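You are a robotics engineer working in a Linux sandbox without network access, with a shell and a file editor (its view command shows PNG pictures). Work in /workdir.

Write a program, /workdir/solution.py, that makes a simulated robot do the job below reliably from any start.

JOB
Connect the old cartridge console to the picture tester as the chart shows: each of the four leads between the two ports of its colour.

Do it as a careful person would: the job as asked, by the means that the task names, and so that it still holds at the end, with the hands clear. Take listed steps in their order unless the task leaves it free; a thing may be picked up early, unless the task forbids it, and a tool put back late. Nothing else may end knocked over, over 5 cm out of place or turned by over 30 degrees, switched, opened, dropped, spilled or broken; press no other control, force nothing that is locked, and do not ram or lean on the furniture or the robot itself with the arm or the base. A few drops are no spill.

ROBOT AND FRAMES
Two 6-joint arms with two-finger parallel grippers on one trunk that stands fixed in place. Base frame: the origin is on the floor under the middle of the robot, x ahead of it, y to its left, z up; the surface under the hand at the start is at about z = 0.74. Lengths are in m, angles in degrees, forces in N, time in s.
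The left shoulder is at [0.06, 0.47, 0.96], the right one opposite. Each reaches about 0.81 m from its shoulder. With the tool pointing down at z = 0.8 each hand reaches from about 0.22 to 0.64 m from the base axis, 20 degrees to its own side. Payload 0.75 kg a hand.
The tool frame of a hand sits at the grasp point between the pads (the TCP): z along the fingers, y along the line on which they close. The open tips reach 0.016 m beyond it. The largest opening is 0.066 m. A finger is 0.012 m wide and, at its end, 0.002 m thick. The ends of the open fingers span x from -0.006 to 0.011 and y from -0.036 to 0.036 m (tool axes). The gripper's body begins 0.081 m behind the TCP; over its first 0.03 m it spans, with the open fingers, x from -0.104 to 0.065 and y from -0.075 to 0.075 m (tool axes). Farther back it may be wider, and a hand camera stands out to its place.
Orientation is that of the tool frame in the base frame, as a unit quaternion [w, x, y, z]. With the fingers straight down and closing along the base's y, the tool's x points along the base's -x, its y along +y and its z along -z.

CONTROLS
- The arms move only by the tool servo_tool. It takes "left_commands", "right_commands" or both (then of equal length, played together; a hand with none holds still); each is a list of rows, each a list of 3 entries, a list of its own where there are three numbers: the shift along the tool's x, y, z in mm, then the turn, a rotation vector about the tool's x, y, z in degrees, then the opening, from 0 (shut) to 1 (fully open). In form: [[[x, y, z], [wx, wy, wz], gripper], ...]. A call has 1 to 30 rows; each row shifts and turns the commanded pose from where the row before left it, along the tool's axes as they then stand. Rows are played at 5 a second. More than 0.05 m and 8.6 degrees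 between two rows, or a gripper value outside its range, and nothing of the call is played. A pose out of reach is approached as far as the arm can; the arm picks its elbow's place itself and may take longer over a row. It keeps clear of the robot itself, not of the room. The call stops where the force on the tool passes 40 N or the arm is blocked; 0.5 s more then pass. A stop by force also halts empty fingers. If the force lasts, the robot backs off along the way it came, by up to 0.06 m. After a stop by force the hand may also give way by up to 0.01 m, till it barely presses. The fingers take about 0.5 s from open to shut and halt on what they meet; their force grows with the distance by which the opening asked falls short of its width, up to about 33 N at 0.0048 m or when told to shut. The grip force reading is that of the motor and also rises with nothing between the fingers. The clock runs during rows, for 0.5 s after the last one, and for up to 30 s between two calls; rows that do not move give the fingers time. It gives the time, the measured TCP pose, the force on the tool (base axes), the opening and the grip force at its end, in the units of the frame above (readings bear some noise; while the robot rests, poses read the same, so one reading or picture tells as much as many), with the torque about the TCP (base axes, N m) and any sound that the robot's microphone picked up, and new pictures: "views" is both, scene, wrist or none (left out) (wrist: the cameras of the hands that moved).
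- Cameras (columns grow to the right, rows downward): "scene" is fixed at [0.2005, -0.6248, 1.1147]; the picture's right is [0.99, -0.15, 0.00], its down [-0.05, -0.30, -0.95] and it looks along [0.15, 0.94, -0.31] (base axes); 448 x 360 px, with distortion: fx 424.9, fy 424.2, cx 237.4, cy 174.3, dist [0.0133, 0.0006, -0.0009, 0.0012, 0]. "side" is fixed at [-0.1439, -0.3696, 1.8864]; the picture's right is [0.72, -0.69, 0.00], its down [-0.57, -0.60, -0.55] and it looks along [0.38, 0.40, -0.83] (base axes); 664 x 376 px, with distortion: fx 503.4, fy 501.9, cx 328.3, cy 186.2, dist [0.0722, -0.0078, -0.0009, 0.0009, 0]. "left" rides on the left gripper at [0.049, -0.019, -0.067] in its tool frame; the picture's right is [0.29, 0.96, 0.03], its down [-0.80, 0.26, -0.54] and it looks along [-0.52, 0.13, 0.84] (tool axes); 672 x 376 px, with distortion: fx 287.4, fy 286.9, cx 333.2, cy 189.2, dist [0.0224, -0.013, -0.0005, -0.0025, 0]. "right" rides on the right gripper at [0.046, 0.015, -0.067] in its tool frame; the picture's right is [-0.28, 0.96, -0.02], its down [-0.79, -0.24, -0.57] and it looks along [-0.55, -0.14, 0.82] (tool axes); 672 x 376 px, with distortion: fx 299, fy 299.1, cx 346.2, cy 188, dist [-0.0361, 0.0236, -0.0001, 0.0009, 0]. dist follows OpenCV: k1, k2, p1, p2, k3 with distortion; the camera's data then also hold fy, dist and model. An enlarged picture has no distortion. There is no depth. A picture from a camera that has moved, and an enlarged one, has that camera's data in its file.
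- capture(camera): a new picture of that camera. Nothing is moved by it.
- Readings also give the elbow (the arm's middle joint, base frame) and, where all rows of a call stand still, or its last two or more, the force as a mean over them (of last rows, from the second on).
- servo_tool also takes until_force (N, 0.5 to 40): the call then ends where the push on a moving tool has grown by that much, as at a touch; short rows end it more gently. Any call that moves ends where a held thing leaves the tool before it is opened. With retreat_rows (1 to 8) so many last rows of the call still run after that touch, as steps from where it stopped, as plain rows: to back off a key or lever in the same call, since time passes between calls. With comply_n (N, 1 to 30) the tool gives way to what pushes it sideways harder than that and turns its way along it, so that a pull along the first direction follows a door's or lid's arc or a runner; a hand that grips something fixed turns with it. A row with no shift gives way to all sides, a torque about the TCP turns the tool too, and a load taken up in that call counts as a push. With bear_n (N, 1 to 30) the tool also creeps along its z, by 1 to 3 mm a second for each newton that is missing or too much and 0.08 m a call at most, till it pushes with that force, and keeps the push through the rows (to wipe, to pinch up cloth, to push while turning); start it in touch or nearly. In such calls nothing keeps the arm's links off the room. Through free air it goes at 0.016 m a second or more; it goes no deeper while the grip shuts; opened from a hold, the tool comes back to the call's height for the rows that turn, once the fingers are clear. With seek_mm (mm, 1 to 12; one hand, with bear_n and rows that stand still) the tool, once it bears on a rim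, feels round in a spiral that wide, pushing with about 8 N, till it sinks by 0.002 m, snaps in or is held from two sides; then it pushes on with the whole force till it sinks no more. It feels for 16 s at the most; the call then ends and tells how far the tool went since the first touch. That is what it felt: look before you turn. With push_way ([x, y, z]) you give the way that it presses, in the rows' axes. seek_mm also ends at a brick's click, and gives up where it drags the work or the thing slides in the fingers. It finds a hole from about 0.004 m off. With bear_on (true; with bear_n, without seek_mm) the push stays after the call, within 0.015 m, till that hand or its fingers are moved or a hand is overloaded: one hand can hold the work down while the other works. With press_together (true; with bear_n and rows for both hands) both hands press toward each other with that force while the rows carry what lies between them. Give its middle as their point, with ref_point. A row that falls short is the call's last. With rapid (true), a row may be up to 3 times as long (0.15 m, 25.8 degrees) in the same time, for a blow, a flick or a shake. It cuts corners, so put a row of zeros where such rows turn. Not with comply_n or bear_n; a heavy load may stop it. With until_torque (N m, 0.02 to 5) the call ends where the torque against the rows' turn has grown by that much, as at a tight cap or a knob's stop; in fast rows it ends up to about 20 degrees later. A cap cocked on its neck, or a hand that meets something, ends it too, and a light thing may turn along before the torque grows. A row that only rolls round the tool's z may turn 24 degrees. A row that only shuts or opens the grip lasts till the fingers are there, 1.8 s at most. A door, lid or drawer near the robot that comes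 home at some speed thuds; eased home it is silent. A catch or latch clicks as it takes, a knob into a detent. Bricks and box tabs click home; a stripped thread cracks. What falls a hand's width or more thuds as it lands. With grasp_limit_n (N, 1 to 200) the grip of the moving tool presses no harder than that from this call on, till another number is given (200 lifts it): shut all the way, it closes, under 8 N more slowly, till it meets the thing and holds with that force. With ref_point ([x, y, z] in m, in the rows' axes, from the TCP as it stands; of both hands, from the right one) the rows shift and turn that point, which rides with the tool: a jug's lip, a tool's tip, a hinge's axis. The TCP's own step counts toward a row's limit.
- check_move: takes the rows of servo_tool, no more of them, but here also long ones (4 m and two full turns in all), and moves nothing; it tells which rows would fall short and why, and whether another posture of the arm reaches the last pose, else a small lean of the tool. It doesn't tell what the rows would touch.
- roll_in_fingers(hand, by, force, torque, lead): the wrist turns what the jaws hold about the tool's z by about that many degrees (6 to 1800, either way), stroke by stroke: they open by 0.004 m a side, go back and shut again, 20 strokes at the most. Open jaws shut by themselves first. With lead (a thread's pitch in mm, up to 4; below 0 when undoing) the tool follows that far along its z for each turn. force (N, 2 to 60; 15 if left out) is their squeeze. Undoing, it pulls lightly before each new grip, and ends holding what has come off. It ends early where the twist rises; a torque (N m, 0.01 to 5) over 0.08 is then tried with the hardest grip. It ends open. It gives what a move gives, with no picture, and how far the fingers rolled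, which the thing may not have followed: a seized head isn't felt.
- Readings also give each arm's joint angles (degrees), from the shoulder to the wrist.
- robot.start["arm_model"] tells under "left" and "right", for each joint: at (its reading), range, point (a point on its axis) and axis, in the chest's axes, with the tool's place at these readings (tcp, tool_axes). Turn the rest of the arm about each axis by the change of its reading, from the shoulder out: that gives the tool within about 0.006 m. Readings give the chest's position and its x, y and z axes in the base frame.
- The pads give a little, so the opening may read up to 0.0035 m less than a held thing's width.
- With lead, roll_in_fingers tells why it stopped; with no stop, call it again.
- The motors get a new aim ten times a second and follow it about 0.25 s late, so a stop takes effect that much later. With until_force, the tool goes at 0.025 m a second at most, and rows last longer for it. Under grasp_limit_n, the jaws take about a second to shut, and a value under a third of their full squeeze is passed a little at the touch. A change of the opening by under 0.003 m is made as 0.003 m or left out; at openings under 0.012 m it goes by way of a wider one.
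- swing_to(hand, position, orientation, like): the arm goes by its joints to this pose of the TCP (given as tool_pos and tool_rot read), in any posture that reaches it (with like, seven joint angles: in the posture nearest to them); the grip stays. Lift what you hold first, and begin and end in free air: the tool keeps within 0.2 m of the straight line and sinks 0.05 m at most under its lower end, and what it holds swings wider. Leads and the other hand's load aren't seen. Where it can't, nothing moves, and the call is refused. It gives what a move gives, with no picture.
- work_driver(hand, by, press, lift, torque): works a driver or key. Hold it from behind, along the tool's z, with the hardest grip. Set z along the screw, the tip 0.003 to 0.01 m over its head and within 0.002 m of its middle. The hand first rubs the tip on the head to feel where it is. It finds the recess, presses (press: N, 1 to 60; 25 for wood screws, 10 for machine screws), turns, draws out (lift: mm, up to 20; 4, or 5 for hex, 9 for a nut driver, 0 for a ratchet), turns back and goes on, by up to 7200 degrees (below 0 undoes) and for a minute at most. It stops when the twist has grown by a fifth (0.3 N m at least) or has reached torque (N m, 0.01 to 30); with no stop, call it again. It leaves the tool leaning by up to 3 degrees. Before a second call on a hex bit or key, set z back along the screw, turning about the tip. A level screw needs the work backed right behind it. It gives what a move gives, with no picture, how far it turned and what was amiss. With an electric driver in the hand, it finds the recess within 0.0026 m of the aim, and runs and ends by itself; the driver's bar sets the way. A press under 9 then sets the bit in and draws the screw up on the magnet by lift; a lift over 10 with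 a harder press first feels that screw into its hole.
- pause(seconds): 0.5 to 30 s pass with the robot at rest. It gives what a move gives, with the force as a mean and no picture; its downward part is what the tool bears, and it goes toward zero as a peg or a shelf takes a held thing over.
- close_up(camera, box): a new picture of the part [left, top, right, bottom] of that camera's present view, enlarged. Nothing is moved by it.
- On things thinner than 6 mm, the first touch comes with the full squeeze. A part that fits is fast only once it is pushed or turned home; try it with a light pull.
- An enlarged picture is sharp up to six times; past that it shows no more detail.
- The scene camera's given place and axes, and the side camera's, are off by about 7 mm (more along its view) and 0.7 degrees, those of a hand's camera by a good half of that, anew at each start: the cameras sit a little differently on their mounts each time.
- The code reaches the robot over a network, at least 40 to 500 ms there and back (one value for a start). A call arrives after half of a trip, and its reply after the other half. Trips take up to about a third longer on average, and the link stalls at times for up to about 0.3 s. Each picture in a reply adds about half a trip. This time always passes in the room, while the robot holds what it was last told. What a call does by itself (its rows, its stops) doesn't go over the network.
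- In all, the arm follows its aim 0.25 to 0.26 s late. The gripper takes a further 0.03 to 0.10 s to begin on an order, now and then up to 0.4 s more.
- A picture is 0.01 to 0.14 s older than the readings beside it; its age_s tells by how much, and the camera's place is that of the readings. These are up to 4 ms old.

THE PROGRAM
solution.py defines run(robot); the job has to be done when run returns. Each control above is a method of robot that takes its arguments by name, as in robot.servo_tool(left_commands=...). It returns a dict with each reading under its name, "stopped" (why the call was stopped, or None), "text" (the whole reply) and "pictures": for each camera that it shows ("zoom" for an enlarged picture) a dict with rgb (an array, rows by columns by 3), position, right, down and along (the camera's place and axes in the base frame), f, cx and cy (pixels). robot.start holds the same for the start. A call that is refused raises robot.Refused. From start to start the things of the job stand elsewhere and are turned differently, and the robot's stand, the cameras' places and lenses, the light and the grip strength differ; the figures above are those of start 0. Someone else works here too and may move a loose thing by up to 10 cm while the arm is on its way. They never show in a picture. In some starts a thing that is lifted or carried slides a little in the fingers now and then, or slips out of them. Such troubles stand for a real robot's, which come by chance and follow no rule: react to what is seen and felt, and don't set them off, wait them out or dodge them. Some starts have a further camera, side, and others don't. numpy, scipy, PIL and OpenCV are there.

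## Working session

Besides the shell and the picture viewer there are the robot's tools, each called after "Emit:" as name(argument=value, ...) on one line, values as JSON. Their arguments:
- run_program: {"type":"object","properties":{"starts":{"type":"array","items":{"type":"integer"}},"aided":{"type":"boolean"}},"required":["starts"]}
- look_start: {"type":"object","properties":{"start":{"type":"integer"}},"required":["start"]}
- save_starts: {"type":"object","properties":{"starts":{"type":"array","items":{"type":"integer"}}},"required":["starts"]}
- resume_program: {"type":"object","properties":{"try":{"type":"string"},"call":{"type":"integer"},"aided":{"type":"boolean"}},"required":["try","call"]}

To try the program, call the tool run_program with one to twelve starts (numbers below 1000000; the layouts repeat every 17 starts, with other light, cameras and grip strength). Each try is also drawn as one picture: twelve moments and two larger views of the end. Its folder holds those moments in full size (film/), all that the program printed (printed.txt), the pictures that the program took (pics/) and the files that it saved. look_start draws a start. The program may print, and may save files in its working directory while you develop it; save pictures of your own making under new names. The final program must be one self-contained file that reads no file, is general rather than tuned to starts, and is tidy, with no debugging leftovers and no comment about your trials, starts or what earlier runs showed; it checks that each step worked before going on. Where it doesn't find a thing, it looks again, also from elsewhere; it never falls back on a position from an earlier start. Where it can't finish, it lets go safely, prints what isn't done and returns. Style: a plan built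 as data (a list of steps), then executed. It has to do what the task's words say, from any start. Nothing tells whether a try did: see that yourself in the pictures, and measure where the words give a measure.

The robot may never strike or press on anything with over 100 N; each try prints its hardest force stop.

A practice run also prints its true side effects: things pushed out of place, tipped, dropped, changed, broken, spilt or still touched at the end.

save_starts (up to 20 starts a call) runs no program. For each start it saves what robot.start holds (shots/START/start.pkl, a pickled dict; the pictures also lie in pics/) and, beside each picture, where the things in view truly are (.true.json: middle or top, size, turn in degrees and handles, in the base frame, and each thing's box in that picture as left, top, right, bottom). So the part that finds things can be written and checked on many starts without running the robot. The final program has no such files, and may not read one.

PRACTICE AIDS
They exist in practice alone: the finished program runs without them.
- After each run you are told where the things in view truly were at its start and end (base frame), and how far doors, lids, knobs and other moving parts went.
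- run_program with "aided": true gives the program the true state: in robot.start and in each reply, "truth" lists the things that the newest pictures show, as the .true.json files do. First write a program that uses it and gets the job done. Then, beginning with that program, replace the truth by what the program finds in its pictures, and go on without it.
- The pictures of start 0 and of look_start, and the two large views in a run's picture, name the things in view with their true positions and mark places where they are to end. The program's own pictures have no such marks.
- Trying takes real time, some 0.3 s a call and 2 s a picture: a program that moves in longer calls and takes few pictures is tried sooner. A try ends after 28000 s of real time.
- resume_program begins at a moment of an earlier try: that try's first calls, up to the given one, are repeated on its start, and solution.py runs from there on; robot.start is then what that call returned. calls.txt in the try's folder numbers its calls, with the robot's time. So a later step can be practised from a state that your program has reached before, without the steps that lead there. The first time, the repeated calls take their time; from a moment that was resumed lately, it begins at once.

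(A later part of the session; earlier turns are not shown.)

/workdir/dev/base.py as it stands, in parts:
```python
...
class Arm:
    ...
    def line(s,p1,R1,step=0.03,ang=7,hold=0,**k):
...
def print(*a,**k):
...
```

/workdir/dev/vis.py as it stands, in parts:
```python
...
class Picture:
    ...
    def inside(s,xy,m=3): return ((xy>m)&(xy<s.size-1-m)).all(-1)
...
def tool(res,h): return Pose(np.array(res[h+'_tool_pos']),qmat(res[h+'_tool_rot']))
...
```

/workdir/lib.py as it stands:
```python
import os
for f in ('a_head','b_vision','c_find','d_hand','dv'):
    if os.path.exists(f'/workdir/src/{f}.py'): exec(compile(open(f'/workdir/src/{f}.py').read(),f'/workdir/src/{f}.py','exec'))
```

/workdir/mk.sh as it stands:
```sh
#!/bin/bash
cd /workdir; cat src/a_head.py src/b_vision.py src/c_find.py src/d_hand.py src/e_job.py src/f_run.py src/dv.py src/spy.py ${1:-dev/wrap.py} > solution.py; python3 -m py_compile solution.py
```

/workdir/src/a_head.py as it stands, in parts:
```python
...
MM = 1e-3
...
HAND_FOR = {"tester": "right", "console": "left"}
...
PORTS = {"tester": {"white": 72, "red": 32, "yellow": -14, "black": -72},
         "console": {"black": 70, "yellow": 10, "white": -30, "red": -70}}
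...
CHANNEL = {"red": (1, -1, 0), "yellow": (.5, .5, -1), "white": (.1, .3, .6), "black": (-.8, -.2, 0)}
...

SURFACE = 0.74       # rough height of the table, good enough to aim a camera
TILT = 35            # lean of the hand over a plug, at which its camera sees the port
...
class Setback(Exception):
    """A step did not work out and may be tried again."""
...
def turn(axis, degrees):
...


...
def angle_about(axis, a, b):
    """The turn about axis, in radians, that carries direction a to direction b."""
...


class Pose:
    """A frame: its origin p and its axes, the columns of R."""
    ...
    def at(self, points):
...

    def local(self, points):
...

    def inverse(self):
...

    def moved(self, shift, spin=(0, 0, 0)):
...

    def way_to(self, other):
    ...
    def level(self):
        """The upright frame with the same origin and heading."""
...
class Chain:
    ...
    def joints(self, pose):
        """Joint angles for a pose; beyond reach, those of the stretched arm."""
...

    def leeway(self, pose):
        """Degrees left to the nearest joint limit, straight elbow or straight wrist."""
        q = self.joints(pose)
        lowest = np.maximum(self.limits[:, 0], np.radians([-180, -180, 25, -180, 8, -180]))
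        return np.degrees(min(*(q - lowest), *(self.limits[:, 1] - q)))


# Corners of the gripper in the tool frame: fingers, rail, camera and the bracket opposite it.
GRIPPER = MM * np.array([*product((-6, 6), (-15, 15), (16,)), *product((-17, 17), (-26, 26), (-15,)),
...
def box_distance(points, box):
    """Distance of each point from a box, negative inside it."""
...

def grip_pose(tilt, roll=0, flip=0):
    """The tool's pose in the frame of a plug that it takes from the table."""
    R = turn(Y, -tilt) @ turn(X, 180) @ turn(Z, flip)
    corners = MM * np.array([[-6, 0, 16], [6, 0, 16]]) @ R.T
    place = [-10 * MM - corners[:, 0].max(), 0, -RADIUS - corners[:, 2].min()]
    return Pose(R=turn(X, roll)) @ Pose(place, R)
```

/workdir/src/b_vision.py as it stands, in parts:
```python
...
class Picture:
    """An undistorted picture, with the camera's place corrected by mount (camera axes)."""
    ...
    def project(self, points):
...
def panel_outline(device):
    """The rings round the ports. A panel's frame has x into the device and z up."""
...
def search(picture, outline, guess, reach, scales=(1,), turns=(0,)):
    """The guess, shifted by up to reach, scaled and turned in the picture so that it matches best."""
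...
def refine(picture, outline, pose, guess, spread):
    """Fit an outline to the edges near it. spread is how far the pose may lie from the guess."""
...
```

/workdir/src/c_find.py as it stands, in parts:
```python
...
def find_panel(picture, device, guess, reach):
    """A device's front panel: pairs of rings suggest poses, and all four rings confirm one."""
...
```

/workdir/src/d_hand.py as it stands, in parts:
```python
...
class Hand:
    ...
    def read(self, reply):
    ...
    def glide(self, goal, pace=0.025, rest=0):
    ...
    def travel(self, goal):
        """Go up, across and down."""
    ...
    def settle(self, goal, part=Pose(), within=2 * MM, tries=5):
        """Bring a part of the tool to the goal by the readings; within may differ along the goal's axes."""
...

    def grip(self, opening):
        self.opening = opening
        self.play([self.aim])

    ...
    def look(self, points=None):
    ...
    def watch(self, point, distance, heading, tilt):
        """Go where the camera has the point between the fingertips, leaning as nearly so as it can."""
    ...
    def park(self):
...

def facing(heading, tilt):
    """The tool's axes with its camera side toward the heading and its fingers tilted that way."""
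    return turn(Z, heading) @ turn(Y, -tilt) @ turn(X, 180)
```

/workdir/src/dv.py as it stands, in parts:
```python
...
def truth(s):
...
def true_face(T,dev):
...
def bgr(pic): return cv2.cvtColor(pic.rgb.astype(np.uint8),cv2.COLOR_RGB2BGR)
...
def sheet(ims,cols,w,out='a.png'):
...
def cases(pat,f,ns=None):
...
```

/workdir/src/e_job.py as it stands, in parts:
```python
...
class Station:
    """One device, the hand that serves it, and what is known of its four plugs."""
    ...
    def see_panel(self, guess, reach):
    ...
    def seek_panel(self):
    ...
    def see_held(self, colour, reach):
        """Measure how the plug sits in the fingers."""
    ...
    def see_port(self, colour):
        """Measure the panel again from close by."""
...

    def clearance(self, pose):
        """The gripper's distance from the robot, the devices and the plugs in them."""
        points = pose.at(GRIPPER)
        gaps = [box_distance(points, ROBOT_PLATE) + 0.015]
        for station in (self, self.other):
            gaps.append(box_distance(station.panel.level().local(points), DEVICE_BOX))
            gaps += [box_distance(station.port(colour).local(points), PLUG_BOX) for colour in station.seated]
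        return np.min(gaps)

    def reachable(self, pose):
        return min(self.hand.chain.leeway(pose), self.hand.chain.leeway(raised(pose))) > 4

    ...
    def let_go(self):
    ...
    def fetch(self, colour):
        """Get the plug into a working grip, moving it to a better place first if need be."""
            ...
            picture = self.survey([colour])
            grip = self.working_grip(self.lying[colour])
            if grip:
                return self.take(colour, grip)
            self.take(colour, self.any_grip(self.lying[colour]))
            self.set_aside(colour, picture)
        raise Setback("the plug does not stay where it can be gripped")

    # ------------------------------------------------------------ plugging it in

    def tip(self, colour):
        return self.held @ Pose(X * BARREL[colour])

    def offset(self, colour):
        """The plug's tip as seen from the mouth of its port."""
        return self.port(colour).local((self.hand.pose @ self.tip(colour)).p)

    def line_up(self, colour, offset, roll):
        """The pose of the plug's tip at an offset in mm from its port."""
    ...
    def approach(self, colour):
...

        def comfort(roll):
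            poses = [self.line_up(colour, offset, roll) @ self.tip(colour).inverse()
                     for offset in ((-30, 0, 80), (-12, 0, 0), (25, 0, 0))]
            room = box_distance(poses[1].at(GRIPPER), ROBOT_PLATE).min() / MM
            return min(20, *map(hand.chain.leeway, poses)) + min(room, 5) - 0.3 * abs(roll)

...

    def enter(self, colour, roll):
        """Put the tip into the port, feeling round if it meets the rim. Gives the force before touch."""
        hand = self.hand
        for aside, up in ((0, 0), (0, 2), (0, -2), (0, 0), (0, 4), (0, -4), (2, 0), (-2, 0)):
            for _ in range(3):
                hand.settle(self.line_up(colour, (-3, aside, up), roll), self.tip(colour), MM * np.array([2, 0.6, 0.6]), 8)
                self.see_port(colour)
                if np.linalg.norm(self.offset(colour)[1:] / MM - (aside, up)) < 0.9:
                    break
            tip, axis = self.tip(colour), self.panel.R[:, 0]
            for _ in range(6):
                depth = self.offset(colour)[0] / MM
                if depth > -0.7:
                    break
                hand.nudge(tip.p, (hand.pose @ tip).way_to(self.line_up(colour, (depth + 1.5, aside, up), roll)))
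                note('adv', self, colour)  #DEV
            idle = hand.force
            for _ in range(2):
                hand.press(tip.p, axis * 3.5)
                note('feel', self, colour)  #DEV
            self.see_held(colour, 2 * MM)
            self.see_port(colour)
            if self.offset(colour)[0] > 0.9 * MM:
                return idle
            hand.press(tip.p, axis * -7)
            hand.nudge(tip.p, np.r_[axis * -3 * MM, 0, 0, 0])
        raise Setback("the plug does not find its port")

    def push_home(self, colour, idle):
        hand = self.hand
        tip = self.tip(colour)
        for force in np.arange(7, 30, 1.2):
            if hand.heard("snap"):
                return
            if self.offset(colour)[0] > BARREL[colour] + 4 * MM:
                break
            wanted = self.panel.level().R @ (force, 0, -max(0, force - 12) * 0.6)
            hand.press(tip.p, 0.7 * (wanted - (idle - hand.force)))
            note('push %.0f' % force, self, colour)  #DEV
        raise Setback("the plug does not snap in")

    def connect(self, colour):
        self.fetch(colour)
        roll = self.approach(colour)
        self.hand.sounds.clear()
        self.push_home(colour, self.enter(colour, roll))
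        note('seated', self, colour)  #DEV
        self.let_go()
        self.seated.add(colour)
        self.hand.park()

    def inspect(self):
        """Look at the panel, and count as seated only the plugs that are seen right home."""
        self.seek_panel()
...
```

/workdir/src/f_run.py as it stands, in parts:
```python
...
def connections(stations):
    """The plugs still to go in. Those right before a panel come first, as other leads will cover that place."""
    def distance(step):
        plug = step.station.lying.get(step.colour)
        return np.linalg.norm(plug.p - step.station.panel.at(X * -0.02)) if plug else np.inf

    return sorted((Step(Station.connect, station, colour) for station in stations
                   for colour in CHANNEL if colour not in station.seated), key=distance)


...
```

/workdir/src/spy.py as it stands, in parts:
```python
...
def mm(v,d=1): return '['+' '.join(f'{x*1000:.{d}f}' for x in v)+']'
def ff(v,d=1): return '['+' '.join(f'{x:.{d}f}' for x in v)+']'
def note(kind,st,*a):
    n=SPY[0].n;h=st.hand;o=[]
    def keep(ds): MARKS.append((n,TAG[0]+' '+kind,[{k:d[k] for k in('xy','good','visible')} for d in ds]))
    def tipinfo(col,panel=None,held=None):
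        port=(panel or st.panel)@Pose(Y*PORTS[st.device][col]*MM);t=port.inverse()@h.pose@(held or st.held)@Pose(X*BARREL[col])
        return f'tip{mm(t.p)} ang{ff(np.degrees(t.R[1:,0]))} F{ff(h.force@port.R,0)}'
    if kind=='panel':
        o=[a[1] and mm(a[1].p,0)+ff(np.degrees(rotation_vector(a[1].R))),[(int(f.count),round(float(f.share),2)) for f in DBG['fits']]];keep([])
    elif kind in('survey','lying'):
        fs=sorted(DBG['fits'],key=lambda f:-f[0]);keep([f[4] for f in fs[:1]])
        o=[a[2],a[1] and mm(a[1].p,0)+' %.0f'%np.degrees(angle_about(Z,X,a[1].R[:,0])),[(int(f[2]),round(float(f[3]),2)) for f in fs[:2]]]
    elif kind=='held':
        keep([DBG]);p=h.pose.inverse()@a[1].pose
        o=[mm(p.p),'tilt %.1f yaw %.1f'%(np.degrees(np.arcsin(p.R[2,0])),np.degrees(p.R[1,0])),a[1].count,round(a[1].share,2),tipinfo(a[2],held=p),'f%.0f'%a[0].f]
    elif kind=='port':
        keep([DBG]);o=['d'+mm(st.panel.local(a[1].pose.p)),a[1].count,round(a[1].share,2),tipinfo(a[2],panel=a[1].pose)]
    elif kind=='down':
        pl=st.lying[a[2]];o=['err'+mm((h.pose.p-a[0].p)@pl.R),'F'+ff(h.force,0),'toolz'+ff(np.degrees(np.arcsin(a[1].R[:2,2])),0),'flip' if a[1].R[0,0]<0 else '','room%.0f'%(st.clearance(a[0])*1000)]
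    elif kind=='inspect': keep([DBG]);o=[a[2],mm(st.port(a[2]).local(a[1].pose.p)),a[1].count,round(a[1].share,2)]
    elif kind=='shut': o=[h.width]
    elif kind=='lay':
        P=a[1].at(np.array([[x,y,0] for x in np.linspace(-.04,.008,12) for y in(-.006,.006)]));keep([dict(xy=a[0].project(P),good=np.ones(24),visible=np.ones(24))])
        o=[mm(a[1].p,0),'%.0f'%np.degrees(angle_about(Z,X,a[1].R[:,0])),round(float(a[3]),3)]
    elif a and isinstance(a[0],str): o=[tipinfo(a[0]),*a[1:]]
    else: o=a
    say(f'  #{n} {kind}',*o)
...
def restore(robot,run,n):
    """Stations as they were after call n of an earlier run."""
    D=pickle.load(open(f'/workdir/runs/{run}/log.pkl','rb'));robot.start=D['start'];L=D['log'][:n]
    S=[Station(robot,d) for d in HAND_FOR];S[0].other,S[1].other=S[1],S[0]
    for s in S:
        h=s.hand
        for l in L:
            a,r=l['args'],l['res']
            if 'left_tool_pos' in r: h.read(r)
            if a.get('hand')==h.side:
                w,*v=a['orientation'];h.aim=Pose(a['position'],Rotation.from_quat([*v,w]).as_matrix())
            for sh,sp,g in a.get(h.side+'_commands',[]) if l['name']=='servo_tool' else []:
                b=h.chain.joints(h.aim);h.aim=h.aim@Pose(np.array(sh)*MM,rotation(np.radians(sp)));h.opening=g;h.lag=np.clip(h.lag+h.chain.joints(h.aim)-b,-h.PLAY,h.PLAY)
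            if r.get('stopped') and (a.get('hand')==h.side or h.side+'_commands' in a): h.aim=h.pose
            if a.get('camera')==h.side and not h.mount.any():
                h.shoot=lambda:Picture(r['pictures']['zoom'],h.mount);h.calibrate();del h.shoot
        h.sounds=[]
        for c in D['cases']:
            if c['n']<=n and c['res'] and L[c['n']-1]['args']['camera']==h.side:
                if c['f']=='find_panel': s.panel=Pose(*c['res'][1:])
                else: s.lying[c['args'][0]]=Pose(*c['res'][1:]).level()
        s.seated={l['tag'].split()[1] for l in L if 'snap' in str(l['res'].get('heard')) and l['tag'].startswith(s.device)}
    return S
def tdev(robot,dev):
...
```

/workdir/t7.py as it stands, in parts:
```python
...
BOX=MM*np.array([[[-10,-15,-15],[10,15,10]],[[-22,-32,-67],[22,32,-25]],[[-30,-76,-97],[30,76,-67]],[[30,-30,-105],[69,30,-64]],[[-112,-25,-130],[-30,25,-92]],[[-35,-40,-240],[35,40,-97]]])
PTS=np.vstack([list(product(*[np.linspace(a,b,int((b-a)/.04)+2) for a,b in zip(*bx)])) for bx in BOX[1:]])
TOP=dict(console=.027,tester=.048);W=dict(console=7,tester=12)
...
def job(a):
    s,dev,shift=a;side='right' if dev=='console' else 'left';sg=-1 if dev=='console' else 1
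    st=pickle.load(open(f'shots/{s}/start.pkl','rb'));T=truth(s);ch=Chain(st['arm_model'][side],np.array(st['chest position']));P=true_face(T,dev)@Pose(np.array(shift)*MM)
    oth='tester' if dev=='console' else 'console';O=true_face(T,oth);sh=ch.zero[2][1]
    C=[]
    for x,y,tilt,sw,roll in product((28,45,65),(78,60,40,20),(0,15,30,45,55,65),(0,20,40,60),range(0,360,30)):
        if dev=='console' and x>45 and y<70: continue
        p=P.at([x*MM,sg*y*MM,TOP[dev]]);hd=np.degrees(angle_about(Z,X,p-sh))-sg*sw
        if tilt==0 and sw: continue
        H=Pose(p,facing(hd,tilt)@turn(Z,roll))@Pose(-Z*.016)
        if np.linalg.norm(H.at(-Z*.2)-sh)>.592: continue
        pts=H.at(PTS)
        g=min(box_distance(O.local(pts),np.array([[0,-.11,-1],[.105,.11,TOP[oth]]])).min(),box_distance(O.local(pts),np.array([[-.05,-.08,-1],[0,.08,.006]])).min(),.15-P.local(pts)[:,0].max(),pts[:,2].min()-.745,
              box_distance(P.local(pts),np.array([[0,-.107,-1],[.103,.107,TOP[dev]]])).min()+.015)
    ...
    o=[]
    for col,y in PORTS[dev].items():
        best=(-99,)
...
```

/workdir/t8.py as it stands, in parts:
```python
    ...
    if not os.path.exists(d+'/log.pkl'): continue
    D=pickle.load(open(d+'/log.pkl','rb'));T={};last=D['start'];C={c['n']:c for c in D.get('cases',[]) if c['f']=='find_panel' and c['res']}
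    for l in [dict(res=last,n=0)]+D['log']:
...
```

```bash
cd /workdir && cat > t9.py <<'E'
exec(open('t7.py').read().split('def job')[0])
def gap(A,B):
    return min(box_distance(P.local(Q.at(PTS)),b).min() for P,Q in((A,B),(B,A)) for b in BOX)
dev=sys.argv[1];SR=int(sys.argv[2]);sg=-1 if dev=='console' else 1;oth='tester' if dev=='console' else 'console';side='right' if dev=='console' else 'left'
S=Pose(Y*sg*.071,turn(X,sg*SR))@grip_pose(35)
H=[]
for x,y,tilt,hd,roll in product((35,50),(72,),(35,45,55,62),range(50,131,10),range(0,360,15)):
    G=Pose([x*MM,sg*y*MM,TOP[dev]],facing(-sg*hd,tilt)@turn(Z,roll))@Pose(-Z*.016);p=G.at(PTS)
    g=min(gap(G,S),gap(G,S.moved(-X*.03)))
    if g>.03 and p[:,0].max()<.16 and p[:,2].min()>-.01: H.append((G,p,(x,y,tilt,hd,roll,round(g*1000))))
print(len(H));HP=np.array([h[1] for h in H]);HW=np.array([h[0].at(-Z*.2) for h in H])
RIM=MM*np.array([(x,y,0) for x in(0,50,103) for y in(-107,107)])
res=np.full((17,len(H)),999.);arg={}
for s in range(17):
    T=truth(s);P0=true_face(T,dev);O=true_face(T,oth);sh=np.array([.06,.47*sg,.96]);back=max(P0.at(RIM)[:,0].max(),O.at(RIM)[:,0].max())
    for dx,dy,a in product(range(-60,11,10),range(0,101,10),range(0,41,5)) if dev=='console' else [(0,0,0)]:
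        c=P0.at(X*.0515);P=Pose(c+[dx*MM,sg*dy*MM,0],turn(Z,sg*a)@P0.R)@Pose(-X*.0515);rim=P.at(RIM)
        if (dx or dy or a) and (rim[:,0].max()>back+.005 or box_distance(O.local(rim),np.array([[0,-.107,-1],[.103,.107,1]])).min()<.02 or box_distance(P.local(O.at(RIM)),np.array([[0,-.107,-1],[.103,.107,1]])).min()<.02): continue
        cost=np.linalg.norm(rim-P0.at(RIM),axis=1).max()*1000
        w=P.at(HW)-sh;r=np.linalg.norm(w[:,:2],axis=1);ok=(np.hypot(r-.2995,w[:,2]-.0625)<.3)&(cost<res[s])
        if not ok.any(): continue
        i=np.where(ok)[0];L=O.local(P.at(HP[i]))
        g=np.minimum(box_distance(L,np.array([[0,-.11,-1],[.105,.11,TOP[oth]]])).min(1),box_distance(L,np.array([[-.05,-.08,-1],[0,.08,.006]])).min(1))
        if oth=='console': g=np.minimum(g,box_distance(L,np.array([[.055,-.05,-1],[.085,.05,.057]])).min(1))
        for k in i[g>.015]: res[s,k]=cost;arg[s,k]=(dx,dy,a)
print('best each',res.min(1).round());print([arg.get((s,res[s].argmin())) for s in range(17)])
for k in np.argsort(np.minimum(res,250).mean(0))[:12]: print(H[k][2],res[:,k].round().astype(int))
k=np.argsort(np.minimum(res,250).mean(0))[0];print([arg.get((s,k)) for s in range(17)])
E
export OMP_NUM_THREADS=1; python3 t9.py console 35 > /tmp/a.txt & python3 t9.py tester 35 > /tmp/b.txt; wait; cat /tmp/a.txt /tmp/b.txt
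```

```text
335
best each [104.  81.  20.  80.  80.  40.  77.  80.  50.  71.  80.  71.  70.  20. 100.  40.  10.]
[(-50, 40, 20), (-60, 10, 10), (-10, 0, 5), (-50, 0, 15), (-40, 0, 20), (-30, 0, 5), (-60, 30, 5), (-40, 0, 20), (-40, 0, 5), (-30, 0, 20), (-40, 0, 20), (-30, 0, 20), (-30, 0, 20), (-20, 0, 0), (-40, 0, 30), (-30, 0, 5), (0, 0, 5)]
(35, 72, 35, 90, 90, 33) [137 114  20  80  81  40 130  81  94  71 103  71  70  20 106  42  20]
(50, 72, 62, 70, 255, 32) [104  81  70 111  80  71  77  80  70  71  80  71 101  51 100  40  41]
(35, 72, 55, 80, 120, 32) [114  82  70  91 101  50  80 100  50  90 100  71  89  31 120  51  51]
(50, 72, 35, 80, 240, 31) [137 114  70  81  81  40 130  86  94  71 103  71  79  20 112  43  10]
(50, 72, 35, 80, 60, 31) [137 114  70  81  81  40 130  86  94  71 103  71  79  20 112  43  10]
(35, 72, 35, 100, 105, 38) [146 129  20  80  81  40 137  81  94  71 112  71  89  20 115  46  30]
(50, 72, 55, 80, 165, 35) [115  92  70 101  91  51  84 100  51  90  91  91  99  31 111  50  61]
(35, 72, 55, 90, 270, 34) [106  90  71 111  81  71  93  81  71  81  90  81 101  51 110  40  60]
(35, 72, 45, 90, 90, 40) [118  95  70 111  91  61 107  81  61  71  92  81 100  51 100  40  60]
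(50, 72, 45, 80, 75, 31) [126 105  70  91  91  50  97  96  52  81 102  91  89  30 111  50  60]
(35, 72, 45, 100, 0, 35) [126 110  70  81  81  50 114  91  61  81  96  91  89  30 110  50  71]
(35, 72, 55, 80, 105, 31) [115  86  70 101 101  60  86 101  51  91  91  91  90  40 120  51  60]
[(-60, 80, 20), (-60, 60, 15), (-10, 0, 5), (-50, 0, 15), (-30, 0, 25), (-30, 0, 5), (-60, 70, 20), (-30, 0, 25), (-60, 20, 15), (-30, 0, 20), (-50, 40, 20), (-30, 0, 20), (-30, 0, 20), (-20, 0, 0), (-30, 20, 35), (-30, 10, 5), (-20, 0, 0)]
469
best each [  0.   0. 999.   0.   0.   0.   0.   0.   0.   0.   0.   0.   0.   0.   0.   0.   0.]
[(0, 0, 0), (0, 0, 0), None, (0, 0, 0), (0, 0, 0), (0, 0, 0), (0, 0, 0), (0, 0, 0), (0, 0, 0), (0, 0, 0), (0, 0, 0), (0, 0, 0), (0, 0, 0), (0, 0, 0), (0, 0, 0), (0, 0, 0), (0, 0, 0)]
(35, 72, 35, 80, 225, 33) [  0   0 999   0   0   0   0   0   0   0   0   0   0   0   0   0   0]
(35, 72, 35, 80, 285, 34) [  0   0 999   0   0   0   0   0   0   0   0   0   0   0   0   0   0]
(35, 72, 35, 90, 210, 36) [  0   0 999   0   0   0   0   0   0   0   0   0   0   0   0   0   0]
(35, 72, 35, 90, 225, 38) [  0   0 999   0   0   0   0   0   0   0   0   0   0   0   0   0   0]
(35, 72, 35, 90, 240, 40) [  0   0 999   0   0   0   0   0   0   0   0   0   0   0   0   0   0]
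(35, 72, 35, 90, 255, 39) [  0   0 999   0   0   0   0   0   0   0   0   0   0   0   0   0   0]
(35, 72, 35, 90, 270, 37) [  0   0 999   0   0   0   0   0   0   0   0   0   0   0   0   0   0]
(35, 72, 35, 90, 285, 39) [  0   0 999   0   0   0   0   0   0   0   0   0   0   0   0   0   0]
(35, 72, 45, 100, 225, 41) [  0   0 999   0   0   0   0   0   0   0   0   0   0   0   0   0   0]
(35, 72, 45, 100, 135, 38) [  0   0 999   0   0   0   0   0   0   0   0   0   0   0   0   0   0]
(50, 72, 35, 90, 120, 40) [  0   0 999   0   0   0   0   0   0   0   0   0   0   0   0   0   0]
(50, 72, 35, 90, 210, 42) [  0   0 999   0   0   0   0   0   0   0   0   0   0   0   0   0   0]
[(0, 0, 0), (0, 0, 0), None, (0, 0, 0), (0, 0, 0), (0, 0, 0), (0, 0, 0), (0, 0, 0), (0, 0, 0), (0, 0, 0), (0, 0, 0), (0, 0, 0), (0, 0, 0), (0, 0, 0), (0, 0, 0), (0, 0, 0), (0, 0, 0)]
```

```bash
cd /workdir && cat > t10.py <<'E'
exec(open('lib.py').read())
ims=[]
def box(im,pic,P,lo,hi,c):
    C=np.array(list(product(*zip(lo,hi))))*MM;px=pic.project(P.at(C))*2
    for i,j in combinations(range(8),2):
        if bin(i^j).count('1')==1: cv2.line(im,tuple(px[i].round().astype(int)),tuple(px[j].round().astype(int)),c,1,cv2.LINE_AA)
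def go(pic,P):
    im=cv2.resize(bgr(pic),None,fx=2,fy=2)
    box(im,pic,P,(0,-107,-35),(103,107,27),(0,255,0));box(im,pic,P,(62,-43,27),(78,43,57),(255,0,255))
    c=(pic.project(P.at([.05,0,.02]))*2).astype(int);im=cv2.copyMakeBorder(im,400,400,400,400,0);ims.append(im[c[1]+200:c[1]+600,c[0]+70:c[0]+730])
for s,n,pic,a,P in list(cases('021_start2','find_panel',[20]))+list(cases('023_start11','find_panel',[9])): go(pic,P)
for s in (0,8):
    st=pickle.load(open(f'shots/{s}/start.pkl','rb'));pic=Picture(st['pictures']['left'],np.zeros(3));F=true_face(truth(s),'console')
    o=panel_outline('console');P=refine(pic,o,search(pic,o,F,.04,(.95,1,1.05),(-4,-2,0,2,4)),F,np.repeat([.03,.04],3)).pose;go(pic,P)
sheet(ims,2,660)
E
python3 t10.py
```

```text
(no output)
```

View /workdir/v/a.png

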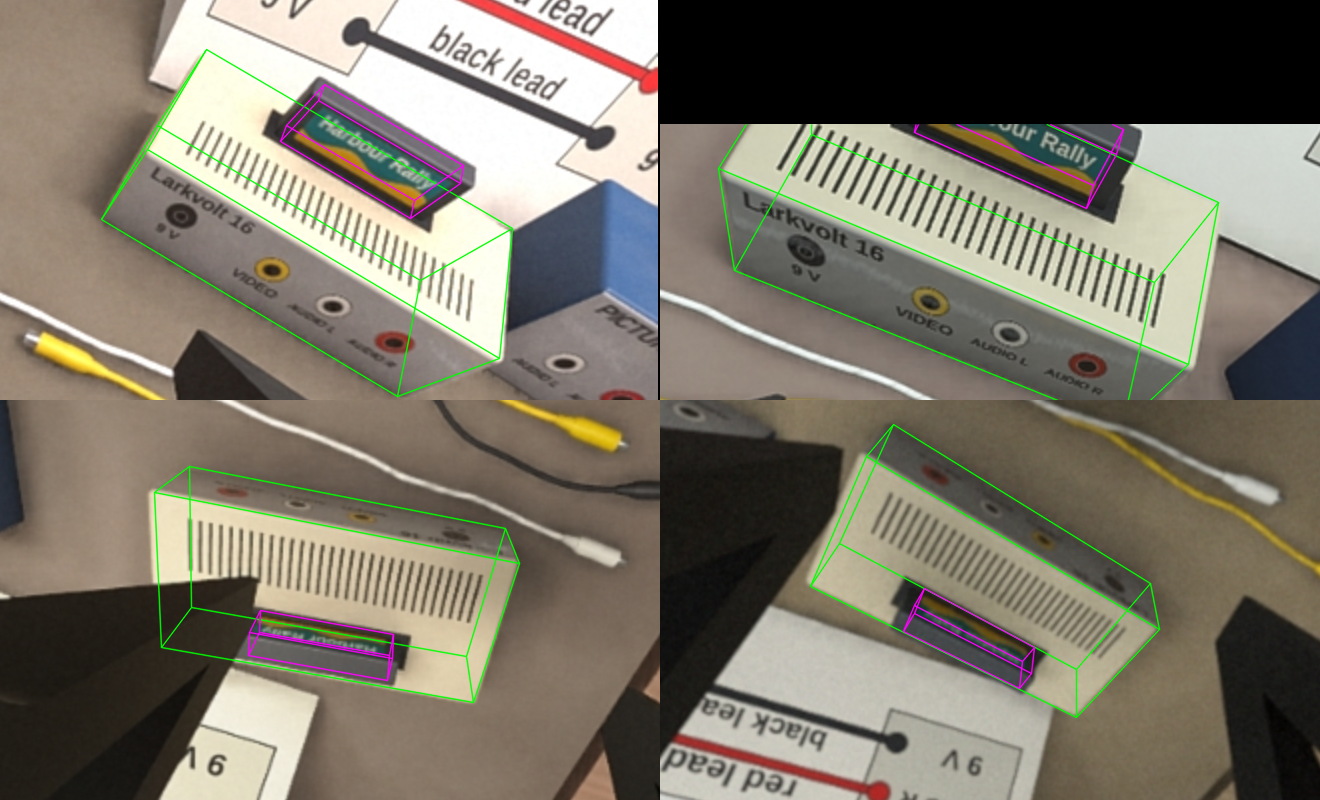

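```bash
cd /workdir && cp -r src src_v1 && python3 - <<'E'
import re
p='src/a_head.py';s=open(p).read()
a=s.index('# Corners of the gripper');b=s.index('def grip_pose')
s=s[:a]+'''# Boxes round the parts of a hand in the tool frame: three for the fingers, then rail, camera, motor and wrist.
HAND_BOXES = MM * np.array([[(-6, -15, -15), (6, 15, 16)], [(-17, -26, -45), (17, 26, -15)],
                            [(-27, -38, -67), (27, 38, -45)], [(-30, -76, -95), (30, 76, -67)],
                            [(30, -30, -105), (69, 30, -64)], [(-108, -25, -130), (-30, 25, -92)],
                            [(-35, -40, -240), (35, 40, -95)]])
HAND_POINTS = np.array([point for box in HAND_BOXES for point in
                        product(*(np.linspace(low, high, int((high - low) / 0.04) + 2) for low, high in box.T))])
FINGERTIP = Pose(Z * 16 * MM)
ROBOT_PLATE = np.array([[(-1, -1, 0), (0.18, 1, 0.838)]])
# Boxes in the frame of a device's panel: its body first, then the chart behind it and the cartridge.
CHART = [(160, -110, -100), (300, 110, 250)]
BOXES = {"tester": MM * np.array([[(0, -107, -100), (103, 107, 48)], CHART]),
         "console": MM * np.array([[(0, -107, -100), (103, 107, 27)], CHART, [(66, -49, 0), (82, 49, 57)]])}
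RIM = MM * np.array([*product((0, 51, 103), (-107, 107), (0,))])
PLUG_BOX = MM * np.array([[(-45, -3, -100), (0, 3, 3)]])


def distance(points, boxes):
    """The least distance between points and boxes, negative if a point is inside."""
    beyond = np.maximum(boxes[:, :1] - points, points - boxes[:, 1:])
    return np.min(np.linalg.norm(np.maximum(beyond, 0), axis=-1) + np.minimum(beyond.max(-1), 0))


def facing(heading, tilt):
    """The tool's axes with its camera side toward the heading and its fingers tilted that way."""
    return turn(Z, heading) @ turn(Y, -tilt) @ turn(X, 180)


'''+s[b:]
s=s.replace("R = turn(Y, -tilt) @ turn(X, 180) @ turn(Z, flip)","R = facing(0, tilt) @ turn(Z, flip)")
s=s.replace("SURFACE = 0.74","CARTRIDGE, CARTRIDGE_WIDTH = MM * np.array([74, 0, 55]), (10 * MM, 21 * MM)\n\nSURFACE = 0.74")
open(p,'w').write(s)

p='src/d_hand.py';s=open(p).read()
s=s[:s.index('def facing')].replace('GRIPPER','HAND_POINTS')
s=s.replace('''    def grip(self, opening):''','''    def bear_down(self, force):
        """Sink until the hand presses with this force, and keep pressing."""
        reply = self.robot.servo_tool(**{self.side + "_commands": [[[0, 0, 0], [0, 0, 0], self.opening]] * 25},
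                                      bear_n=force, push_way=(-Z @ self.pose.R).tolist(), bear_on=True)
        self.read(reply)
        self.aim = self.pose

    def grip(self, opening):''')
open(p,'w').write(s)

p='src/e_job.py';s=open(p).read()
a=s.index('    def clearance');b=s.index('    def reachable')
s=s[:a]+'''    def room(self, points, panel=None):
        """The distance of points from the device and the plugs in it."""
        plugs = [PLUG_BOX + Y * PORTS[self.device][colour] * MM for colour in self.seated]
        return distance((panel or self.panel).level().local(points), np.vstack([BOXES[self.device], *plugs]))

    def clearance(self, pose):
        points = pose.at(HAND_POINTS)
        return min(distance(points, ROBOT_PLATE) + 0.015, self.room(points), self.other.room(points))

'''+s[b:]
s=s.replace('''    # ------------------------------------------------------------ plugging it in
''','''    # ------------------------------------------------------------ steadying the device

    def plugging_pose(self, colour, roll):
        """The tool's pose in the frame of the panel when its plug is home."""
        return Pose(Y * PORTS[self.device][colour] * MM, turn(X, roll)) @ grip_pose(TILT)

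    def rolls(self, colour):
        """Turns about the plug that lean the hand far enough away from the other one."""
        least = max(-20, -PORTS[self.device][colour] * self.hand.outward // 2)
        return [-self.hand.outward * roll for roll in range(least, 37, 5)]

    def comfort(self, panel, colour, roll):
        """How well a roll suits the arm, in degrees of leeway."""
        pose = panel @ self.plugging_pose(colour, roll)
        poses = [pose.moved(panel.R @ offset * MM) for offset in ((-38, 0, 80), (-20, 0, 0), (15, 0, 0))]
        room = distance(poses[1].at(HAND_POINTS), ROBOT_PLATE) / MM
        return min(20, *map(self.hand.chain.leeway, poses)) + min(room, 5)

    def holds(self, colour):
        """Poses, in the frame of the panel, in which the other hand can press on the top beside this one."""
        inward = -self.hand.outward
        busy = self.plugging_pose(colour, self.rolls(colour)[0])
        for depth, tilt, heading, roll in product((35, 50), (35, 45, 55, 62), range(30, 111, 10),
                                                  (60, 75, 90, 120, -60, -75, -90, -105, -120)):
            spot = [depth * MM, 72 * MM * inward, BOXES[self.device][0, 1, 2]]
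            pose = Pose(spot, facing(-inward * heading, tilt) @ turn(Z, -inward * roll)) @ FINGERTIP.inverse()
            gap = min(distance(a.local(b.at(HAND_POINTS)), HAND_BOXES) for a, b in ((busy, pose), (pose, busy)))
            if gap > 0.03:
                yield gap, pose

    def best_hold(self, panel, holds):
        """The hold with the widest margin to the arm's reach, the other hand and the things about."""
        chain, best = self.other.hand.chain, (0, None)
        for gap, hold in holds:
            pose = panel @ hold
            if chain.within_reach(pose):
                points = pose.at(HAND_POINTS[HAND_POINTS[:, 2] < -0.05])
                margin = min(gap - 0.012, self.room(points, panel), self.other.room(points))
                if margin > best[0]:
                    best = max(best, (min(margin, chain.leeway(pose) * 3 * MM), hold), key=lambda option: option[0])
        return best

    def workplace(self):
        """The nearest place for the device at which both hands can work on it."""
        panel, other, inward = self.panel.level(), self.other.panel.level(), -self.hand.outward
        holds = list(self.holds(max(CHANNEL, key=lambda colour: PORTS[self.device][colour] * inward)))
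        if self.best_hold(panel, holds)[0] > 0.011:
            return None
        middle = Pose(RIM.mean(0))
        places = [(panel @ middle).moved(MM * np.array([x, y * inward, 0]), Z * np.radians(angle) * inward)
                  @ middle.inverse() for x, y, angle in product(range(-70, 11, 10), range(0, 101, 10), range(0, 36, 5))]
        rearmost = max(panel.at(RIM)[:, 0].max() + 0.01, other.at(RIM)[:, 0].max() - 0.01)
        for place in sorted(places, key=lambda place: np.linalg.norm(place.at(RIM) - panel.at(RIM))):
            if (place.at(RIM)[:, 0].max() < rearmost
                    and min(self.other.room(place.at(RIM)), self.room(other.at(RIM), place)) > 0.02
                    and self.best_hold(place, holds)[0] > 0.018
                    and all(any(self.comfort(place, colour, roll) > 8 for roll in self.rolls(colour))
                            for colour in CHANNEL)):
                return place
        return None

    def slide(self, place):
        """Take the console by its cartridge and slide it to a place."""
        hand = self.hand
        grip = max((Pose(CARTRIDGE, facing(heading, 0)) for heading in (90, -90)),
                   key=lambda grip: min(hand.chain.leeway(panel @ grip) for panel in (self.panel, place)))
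        goal = self.panel.level() @ grip
        hand.travel(goal.moved(Z * 0.04))
        hand.settle(goal.moved(Z * 0.03), within=4 * MM)
        hand.settle(goal, within=3 * MM)
        hand.grip(0)
        note('shut', self); hand.look()  #DEV
        if not CARTRIDGE_WIDTH[0] < hand.width < CARTRIDGE_WIDTH[1]:
            raise Setback("the fingers did not close on the cartridge")
        motion = place.moved(Z * (self.panel.p[2] - place.p[2])) @ self.panel.level().inverse()
        goal = motion @ hand.pose
        hand.glide(motion @ hand.aim, 6 * MM)
        note('slid', self, mm(hand.pose.way_to(goal)), ff(hand.force))  #DEV
        hand.settle(goal, within=4 * MM, tries=3)
        note('slid', self, mm(hand.pose.way_to(goal)), ff(hand.force), hand.width); hand.look()  #DEV
        hand.grip(1.0)
        self.let_go()
        self.seek_panel()
        note('slid', self, mm(self.panel.way_to(place)), tdev(SPY[0], self.device))  #DEV

    def draw_near(self):
        for _ in range(3):
            place = self.workplace()
            note('workplace', self, place and [mm(self.panel.level().way_to(place))])  #DEV
            if not place:
                break
            self.slide(place)

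    def steady(self, colour):
        """Have the other hand press on the device, if it can reach."""
        helper = self.other.hand
        margin, hold = self.best_hold(self.panel.level(), self.holds(colour))
        note('hold', self, margin, hold and [mm(hold.at(FINGERTIP.p)), ff(hold.R[:, 2], 2), ff(hold.R[:, 0], 2)])  #DEV
        if margin < 0.005:
            return
        spot = self.panel.at(Y * 0.04 * helper.outward)
        helper.watch(spot, 0.19, np.degrees(angle_about(Z, X, self.panel.R[:, 0])) - 45 * helper.outward, 55)
        picture = helper.look()
        panel = find_panel(picture, self.device, self.panel, 0.04)
        note('panel', self, picture, panel)  #DEV
        goal = (panel or self.panel).level() @ hold
        helper.grip(0)
        helper.travel(goal.moved(Z * 0.04))
        helper.settle(goal.moved(Z * 0.025), FINGERTIP, 4 * MM, 3)
        note('hover', self, mm(helper.pose.p - goal.p), ff(helper.force), ff(np.degrees(helper.q), 0))  #DEV
        helper.bear_down(20)
        note('bear', self, mm(helper.pose.p - goal.p), ff(helper.force), ff(np.degrees(helper.q), 0)); helper.look()  #DEV

    # ------------------------------------------------------------ plugging it in
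''')
a=s.index('        def comfort(roll)');b=s.index('    def enter')
s=s[:a-1]+'''        roll = max(self.rolls(colour), key=lambda roll: self.comfort(self.panel, colour, roll) - 0.3 * abs(roll))
        above = turn(X, roll) @ (-30, 0, 70)
        hand.travel(self.line_up(colour, above, roll) @ self.tip(colour).inverse())
        if not self.see_panel(self.panel, 0.03):
            raise Setback("the port is not to be seen")
        if not self.see_held(colour, 9 * MM):
            raise Setback("the plug does not sit right in the fingers")
        note('roll', self, roll)  #DEV
        hand.settle(self.line_up(colour, (-12, 0, 4), roll), self.tip(colour), 3 * MM)
        self.see_held(colour, MM)
        self.see_port(colour)
        return roll

'''+s[b:]
s=s.replace('''        self.fetch(colour)
        roll''','''        self.fetch(colour)
        self.steady(colour)
        roll''').replace('''        self.seated.add(colour)
        self.hand.park()
''','''        self.seated.add(colour)
        self.hand.park()
        self.other.let_go()
        self.other.hand.park()
''').replace("(force, 0, -max(0, force - 12) * 0.6)","(force, 0, 0)")
open(p,'w').write(s)
p='src/spy.py';s=open(p).read()
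s=s.replace("elif a and isinstance(a[0],str):","elif a and isinstance(a[0],str) and a[0] in CHANNEL:")
open(p,'w').write(s)
p='src/a_head.py';s=open(p).read()
s=s.replace('''    def leeway(self''','''    def within_reach(self, pose):
        tool, _, (_, shoulder, _, _, wrist, _) = self.zero
        return np.linalg.norm(pose.at(tool.local(wrist)) - shoulder) < np.linalg.norm(wrist - shoulder)

    def leeway(self''')
open(p,'w').write(s)
p='src/f_run.py';s=open(p).read()
s=s.replace('def distance(step)','def remoteness(step)').replace('key=distance','key=remoteness')
open(p,'w').write(s)
E
cat > t11.py <<'E'
exec(open('lib.py').read());exec(open('src/e_job.py').read())
import types,time
for s in range(17):
    r=types.SimpleNamespace(start=pickle.load(open(f'shots/{s}/start.pkl','rb')));T=truth(s)
    S=[Station(r,d) for d in HAND_FOR];S[0].other,S[1].other=S[1],S[0]
    for x in S: x.panel=true_face(T,x.device)
    t=time.time();c=S[1];home=c.panel;w=c.workplace();t=time.time()-t;M=Pose(RIM.mean(0));o=[s,'%.1fs'%t,w and np.round((c.panel@M).way_to(w@M)[[0,1,5]]*[1000,1000,57.3])]
    for x in S[::-1]:
        c.panel=(w or home) if x is c else home
        o.append('|')
        for col in PORTS[x.device]:
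            m,h=x.best_hold(x.panel,x.holds(col));roll=max(x.rolls(col),key=lambda r:x.comfort(x.panel,col,r)-.3*abs(r));o.append('%s%d(r%d c%d)'%(col[0],m*1000,roll,x.comfort(x.panel,col,roll)))
        x.seated=set(CHANNEL)
    print(*o)
E
OMP_NUM_THREADS=1 python3 t11.py
```

```text
0 3.7s None | b0(r10 c25) y0(r5 c24) w0(r-15 c15) r0(r-35 c2) | w35(r36 c7) r39(r16 c22) y44(r-2 c25) b56(r0 c25)
1 1.2s [-50. -20. -20.] | b19(r20 c22) y19(r-35 c25) w19(r-35 c21) r18(r-35 c17) | w32(r36 c4) r34(r16 c21) y40(r-2 c25) b54(r0 c25)
2 0.3s None | b33(r5 c24) y21(r0 c25) w9(r-15 c12) r9(r-35 c1) | w0(r36 c21) r0(r16 c23) y0(r-2 c25) b0(r0 c25)
3 0.6s None | b23(r0 c25) y3(r0 c25) w3(r-15 c23) r3(r-35 c11) | w28(r36 c0) r29(r16 c11) y34(r-7 c25) b42(r-10 c24)
4 1.2s None | b6(r5 c24) y0(r0 c24) w0(r-15 c12) r0(r-35 c7) | w38(r36 c1) r39(r16 c7) y40(r-7 c25) b50(r-10 c25)
5 0.6s None | b30(r5 c24) y14(r0 c25) w5(r-15 c13) r4(r-35 c7) | w25(r36 c9) r26(r16 c15) y29(r-2 c25) b38(r-5 c25)
6 1.9s None | b0(r10 c23) y0(r5 c23) w0(r-15 c11) r0(r-35 c3) | w34(r36 c4) r38(r16 c23) y40(r-2 c24) b50(r0 c25)
7 2.2s [-40.   0. -20.] | b38(r20 c25) y26(r5 c17) w19(r-35 c15) r19(r-35 c11) | w35(r36 c7) r35(r16 c14) y40(r-2 c25) b48(r-5 c25)
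8 0.4s [-50.   0.   0.] | b20(r15 c23) y20(r5 c18) w19(r-35 c17) r18(r-35 c14) | w21(r36 c17) r23(r21 c24) y26(r3 c25) b36(r0 c25)
9 3.1s None | b24(r5 c25) y3(r0 c25) w3(r-15 c14) r3(r-35 c10) | w29(r36 c12) r34(r16 c10) y38(r-2 c12) b46(r0 c7)
10 1.4s [-40. -10. -25.] | b18(r-25 c25) y18(r-30 c25) w18(r-35 c25) r18(r-35 c24) | w31(r36 c16) r38(r16 c25) y40(r-2 c25) b45(r0 c25)
11 0.9s [-30.   0. -20.] | b37(r-30 c25) y26(r-35 c25) w20(r-35 c23) r20(r-35 c19) | w38(r36 c10) r39(r36 c15) y40(r-7 c18) b56(r-20 c25)
12 0.6s None | b6(r0 c24) y0(r0 c25) w0(r-15 c18) r0(r-35 c15) | w29(r36 c5) r32(r16 c22) y36(r-2 c25) b44(r0 c25)
13 0.3s [-20.   0.   0.] | b39(r20 c25) y26(r5 c17) w19(r-35 c13) r19(r-35 c9) | w19(r36 c20) r19(r16 c24) y25(r-7 c22) b37(r0 c19)
14 2.5s [-70.   0. -25.] | b37(r20 c25) y27(r5 c17) w20(r-35 c20) r20(r-35 c11) | w34(r36 c10) r38(r16 c22) y40(r-2 c25) b50(r0 c25)
15 0.6s [-20.   0. -10.] | b31(r20 c23) y25(r-35 c25) w20(r-35 c22) r20(r-35 c18) | w29(r36 c7) r34(r16 c17) y34(r-2 c25) b45(r0 c25)
16 0.3s [-10.   0.  -5.] | b34(r5 c25) y22(r0 c25) w19(r-15 c17) r18(r-35 c14) | w31(r36 c10) r31(r16 c14) y33(r-2 c25) b47(r-5 c25)
```

```bash
cd /workdir && cat > t12.py <<'E'
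exec(open('lib.py').read());exec(open('src/e_job.py').read())
import types,time
for s in (0,2,3,4,5,9):
    r=types.SimpleNamespace(start=pickle.load(open(f'shots/{s}/start.pkl','rb')));T=truth(s)
    S=[Station(r,d) for d in HAND_FOR]
    for x,col in zip(S,('white','red')):
        P=true_face(T,x.device);o=[]
        for roll in (0,15,25,35,45):
            pose=P@x.plugging_pose(col,-roll*x.hand.outward)
            o.append(' '.join('%d/%d'%tuple(np.degrees(x.hand.chain.joints(pose.moved(P.R@off*MM)))[3:5]) for off in((-38,0,80),(-20,0,0),(15,0,0))))
        print(s,x.device[0],' | '.join(o),'plate %d'%(1000*distance(pose.moved(P.R@X*-.02).at(HAND_POINTS),ROBOT_PLATE)))
E
OMP_NUM_THREADS=1 python3 t12.py
```

```text
0 t -37/58 -40/51 -38/52 | -40/39 -47/32 -42/32 | -47/26 -63/20 -54/19 | -69/15 -104/13 -94/10 | -127/12 -153/18 -158/14 plate 22
0 c -53/38 -73/30 -72/29 | -70/22 -112/21 -112/18 | -104/15 -147/24 -153/21 | -154/18 -170/34 -177/30 | -179/30 177/47 170/43 plate 30
2 t -42/56 -48/47 -48/46 | -52/39 -65/32 -64/30 | -66/30 -89/26 -89/23 | -93/24 -120/26 -124/23 | -124/26 -143/34 -149/31 plate 58
2 c -34/46 -39/39 -34/42 | -29/28 -37/20 -28/24 | -21/15 -35/8 -15/11 | 19/4 143/4 70/4 | 126/10 144/16 126/14 plate 82
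3 t -51/38 -67/30 -64/29 | -63/21 -103/18 -99/15 | -96/12 -145/19 -149/15 | -158/14 -173/28 179/24 | 175/26 173/40 167/37 plate 3
3 c -38/58 -43/50 -41/50 | -44/39 -53/32 -49/31 | -54/27 -72/21 -66/20 | -79/18 -111/17 -108/14 | -125/16 -148/23 -153/19 plate 19
4 t -41/40 -49/33 -44/34 | -40/22 -59/15 -46/16 | -42/9 -111/5 -65/4 | 163/3 170/12 153/9 | 149/16 157/24 147/21 plate 78
4 c -44/44 -53/36 -50/36 | -51/26 -72/20 -65/19 | -69/15 -113/14 -105/10 | -128/10 -159/18 -165/14 | -174/18 -179/29 173/26 plate 83
5 t -43/48 -50/40 -48/40 | -50/30 -67/23 -61/22 | -65/19 -99/16 -93/13 | -109/12 -145/18 -149/14 | -158/18 -169/28 -176/25 plate 56
5 c -44/44 -53/37 -50/37 | -51/27 -72/20 -65/19 | -69/15 -111/14 -105/11 | -125/10 -157/18 -163/15 | -171/19 -178/29 174/26 plate 34
9 t -44/51 -52/43 -52/41 | -56/35 -74/28 -72/26 | -74/26 -102/24 -103/21 | -106/22 -133/27 -138/24 | -137/27 -153/37 -159/34 plate -2
9 c -44/46 -52/38 -50/38 | -52/28 -72/22 -66/21 | -71/17 -108/16 -102/13 | -119/13 -150/20 -155/16 | -163/20 -172/30 -178/26 plate 24
```

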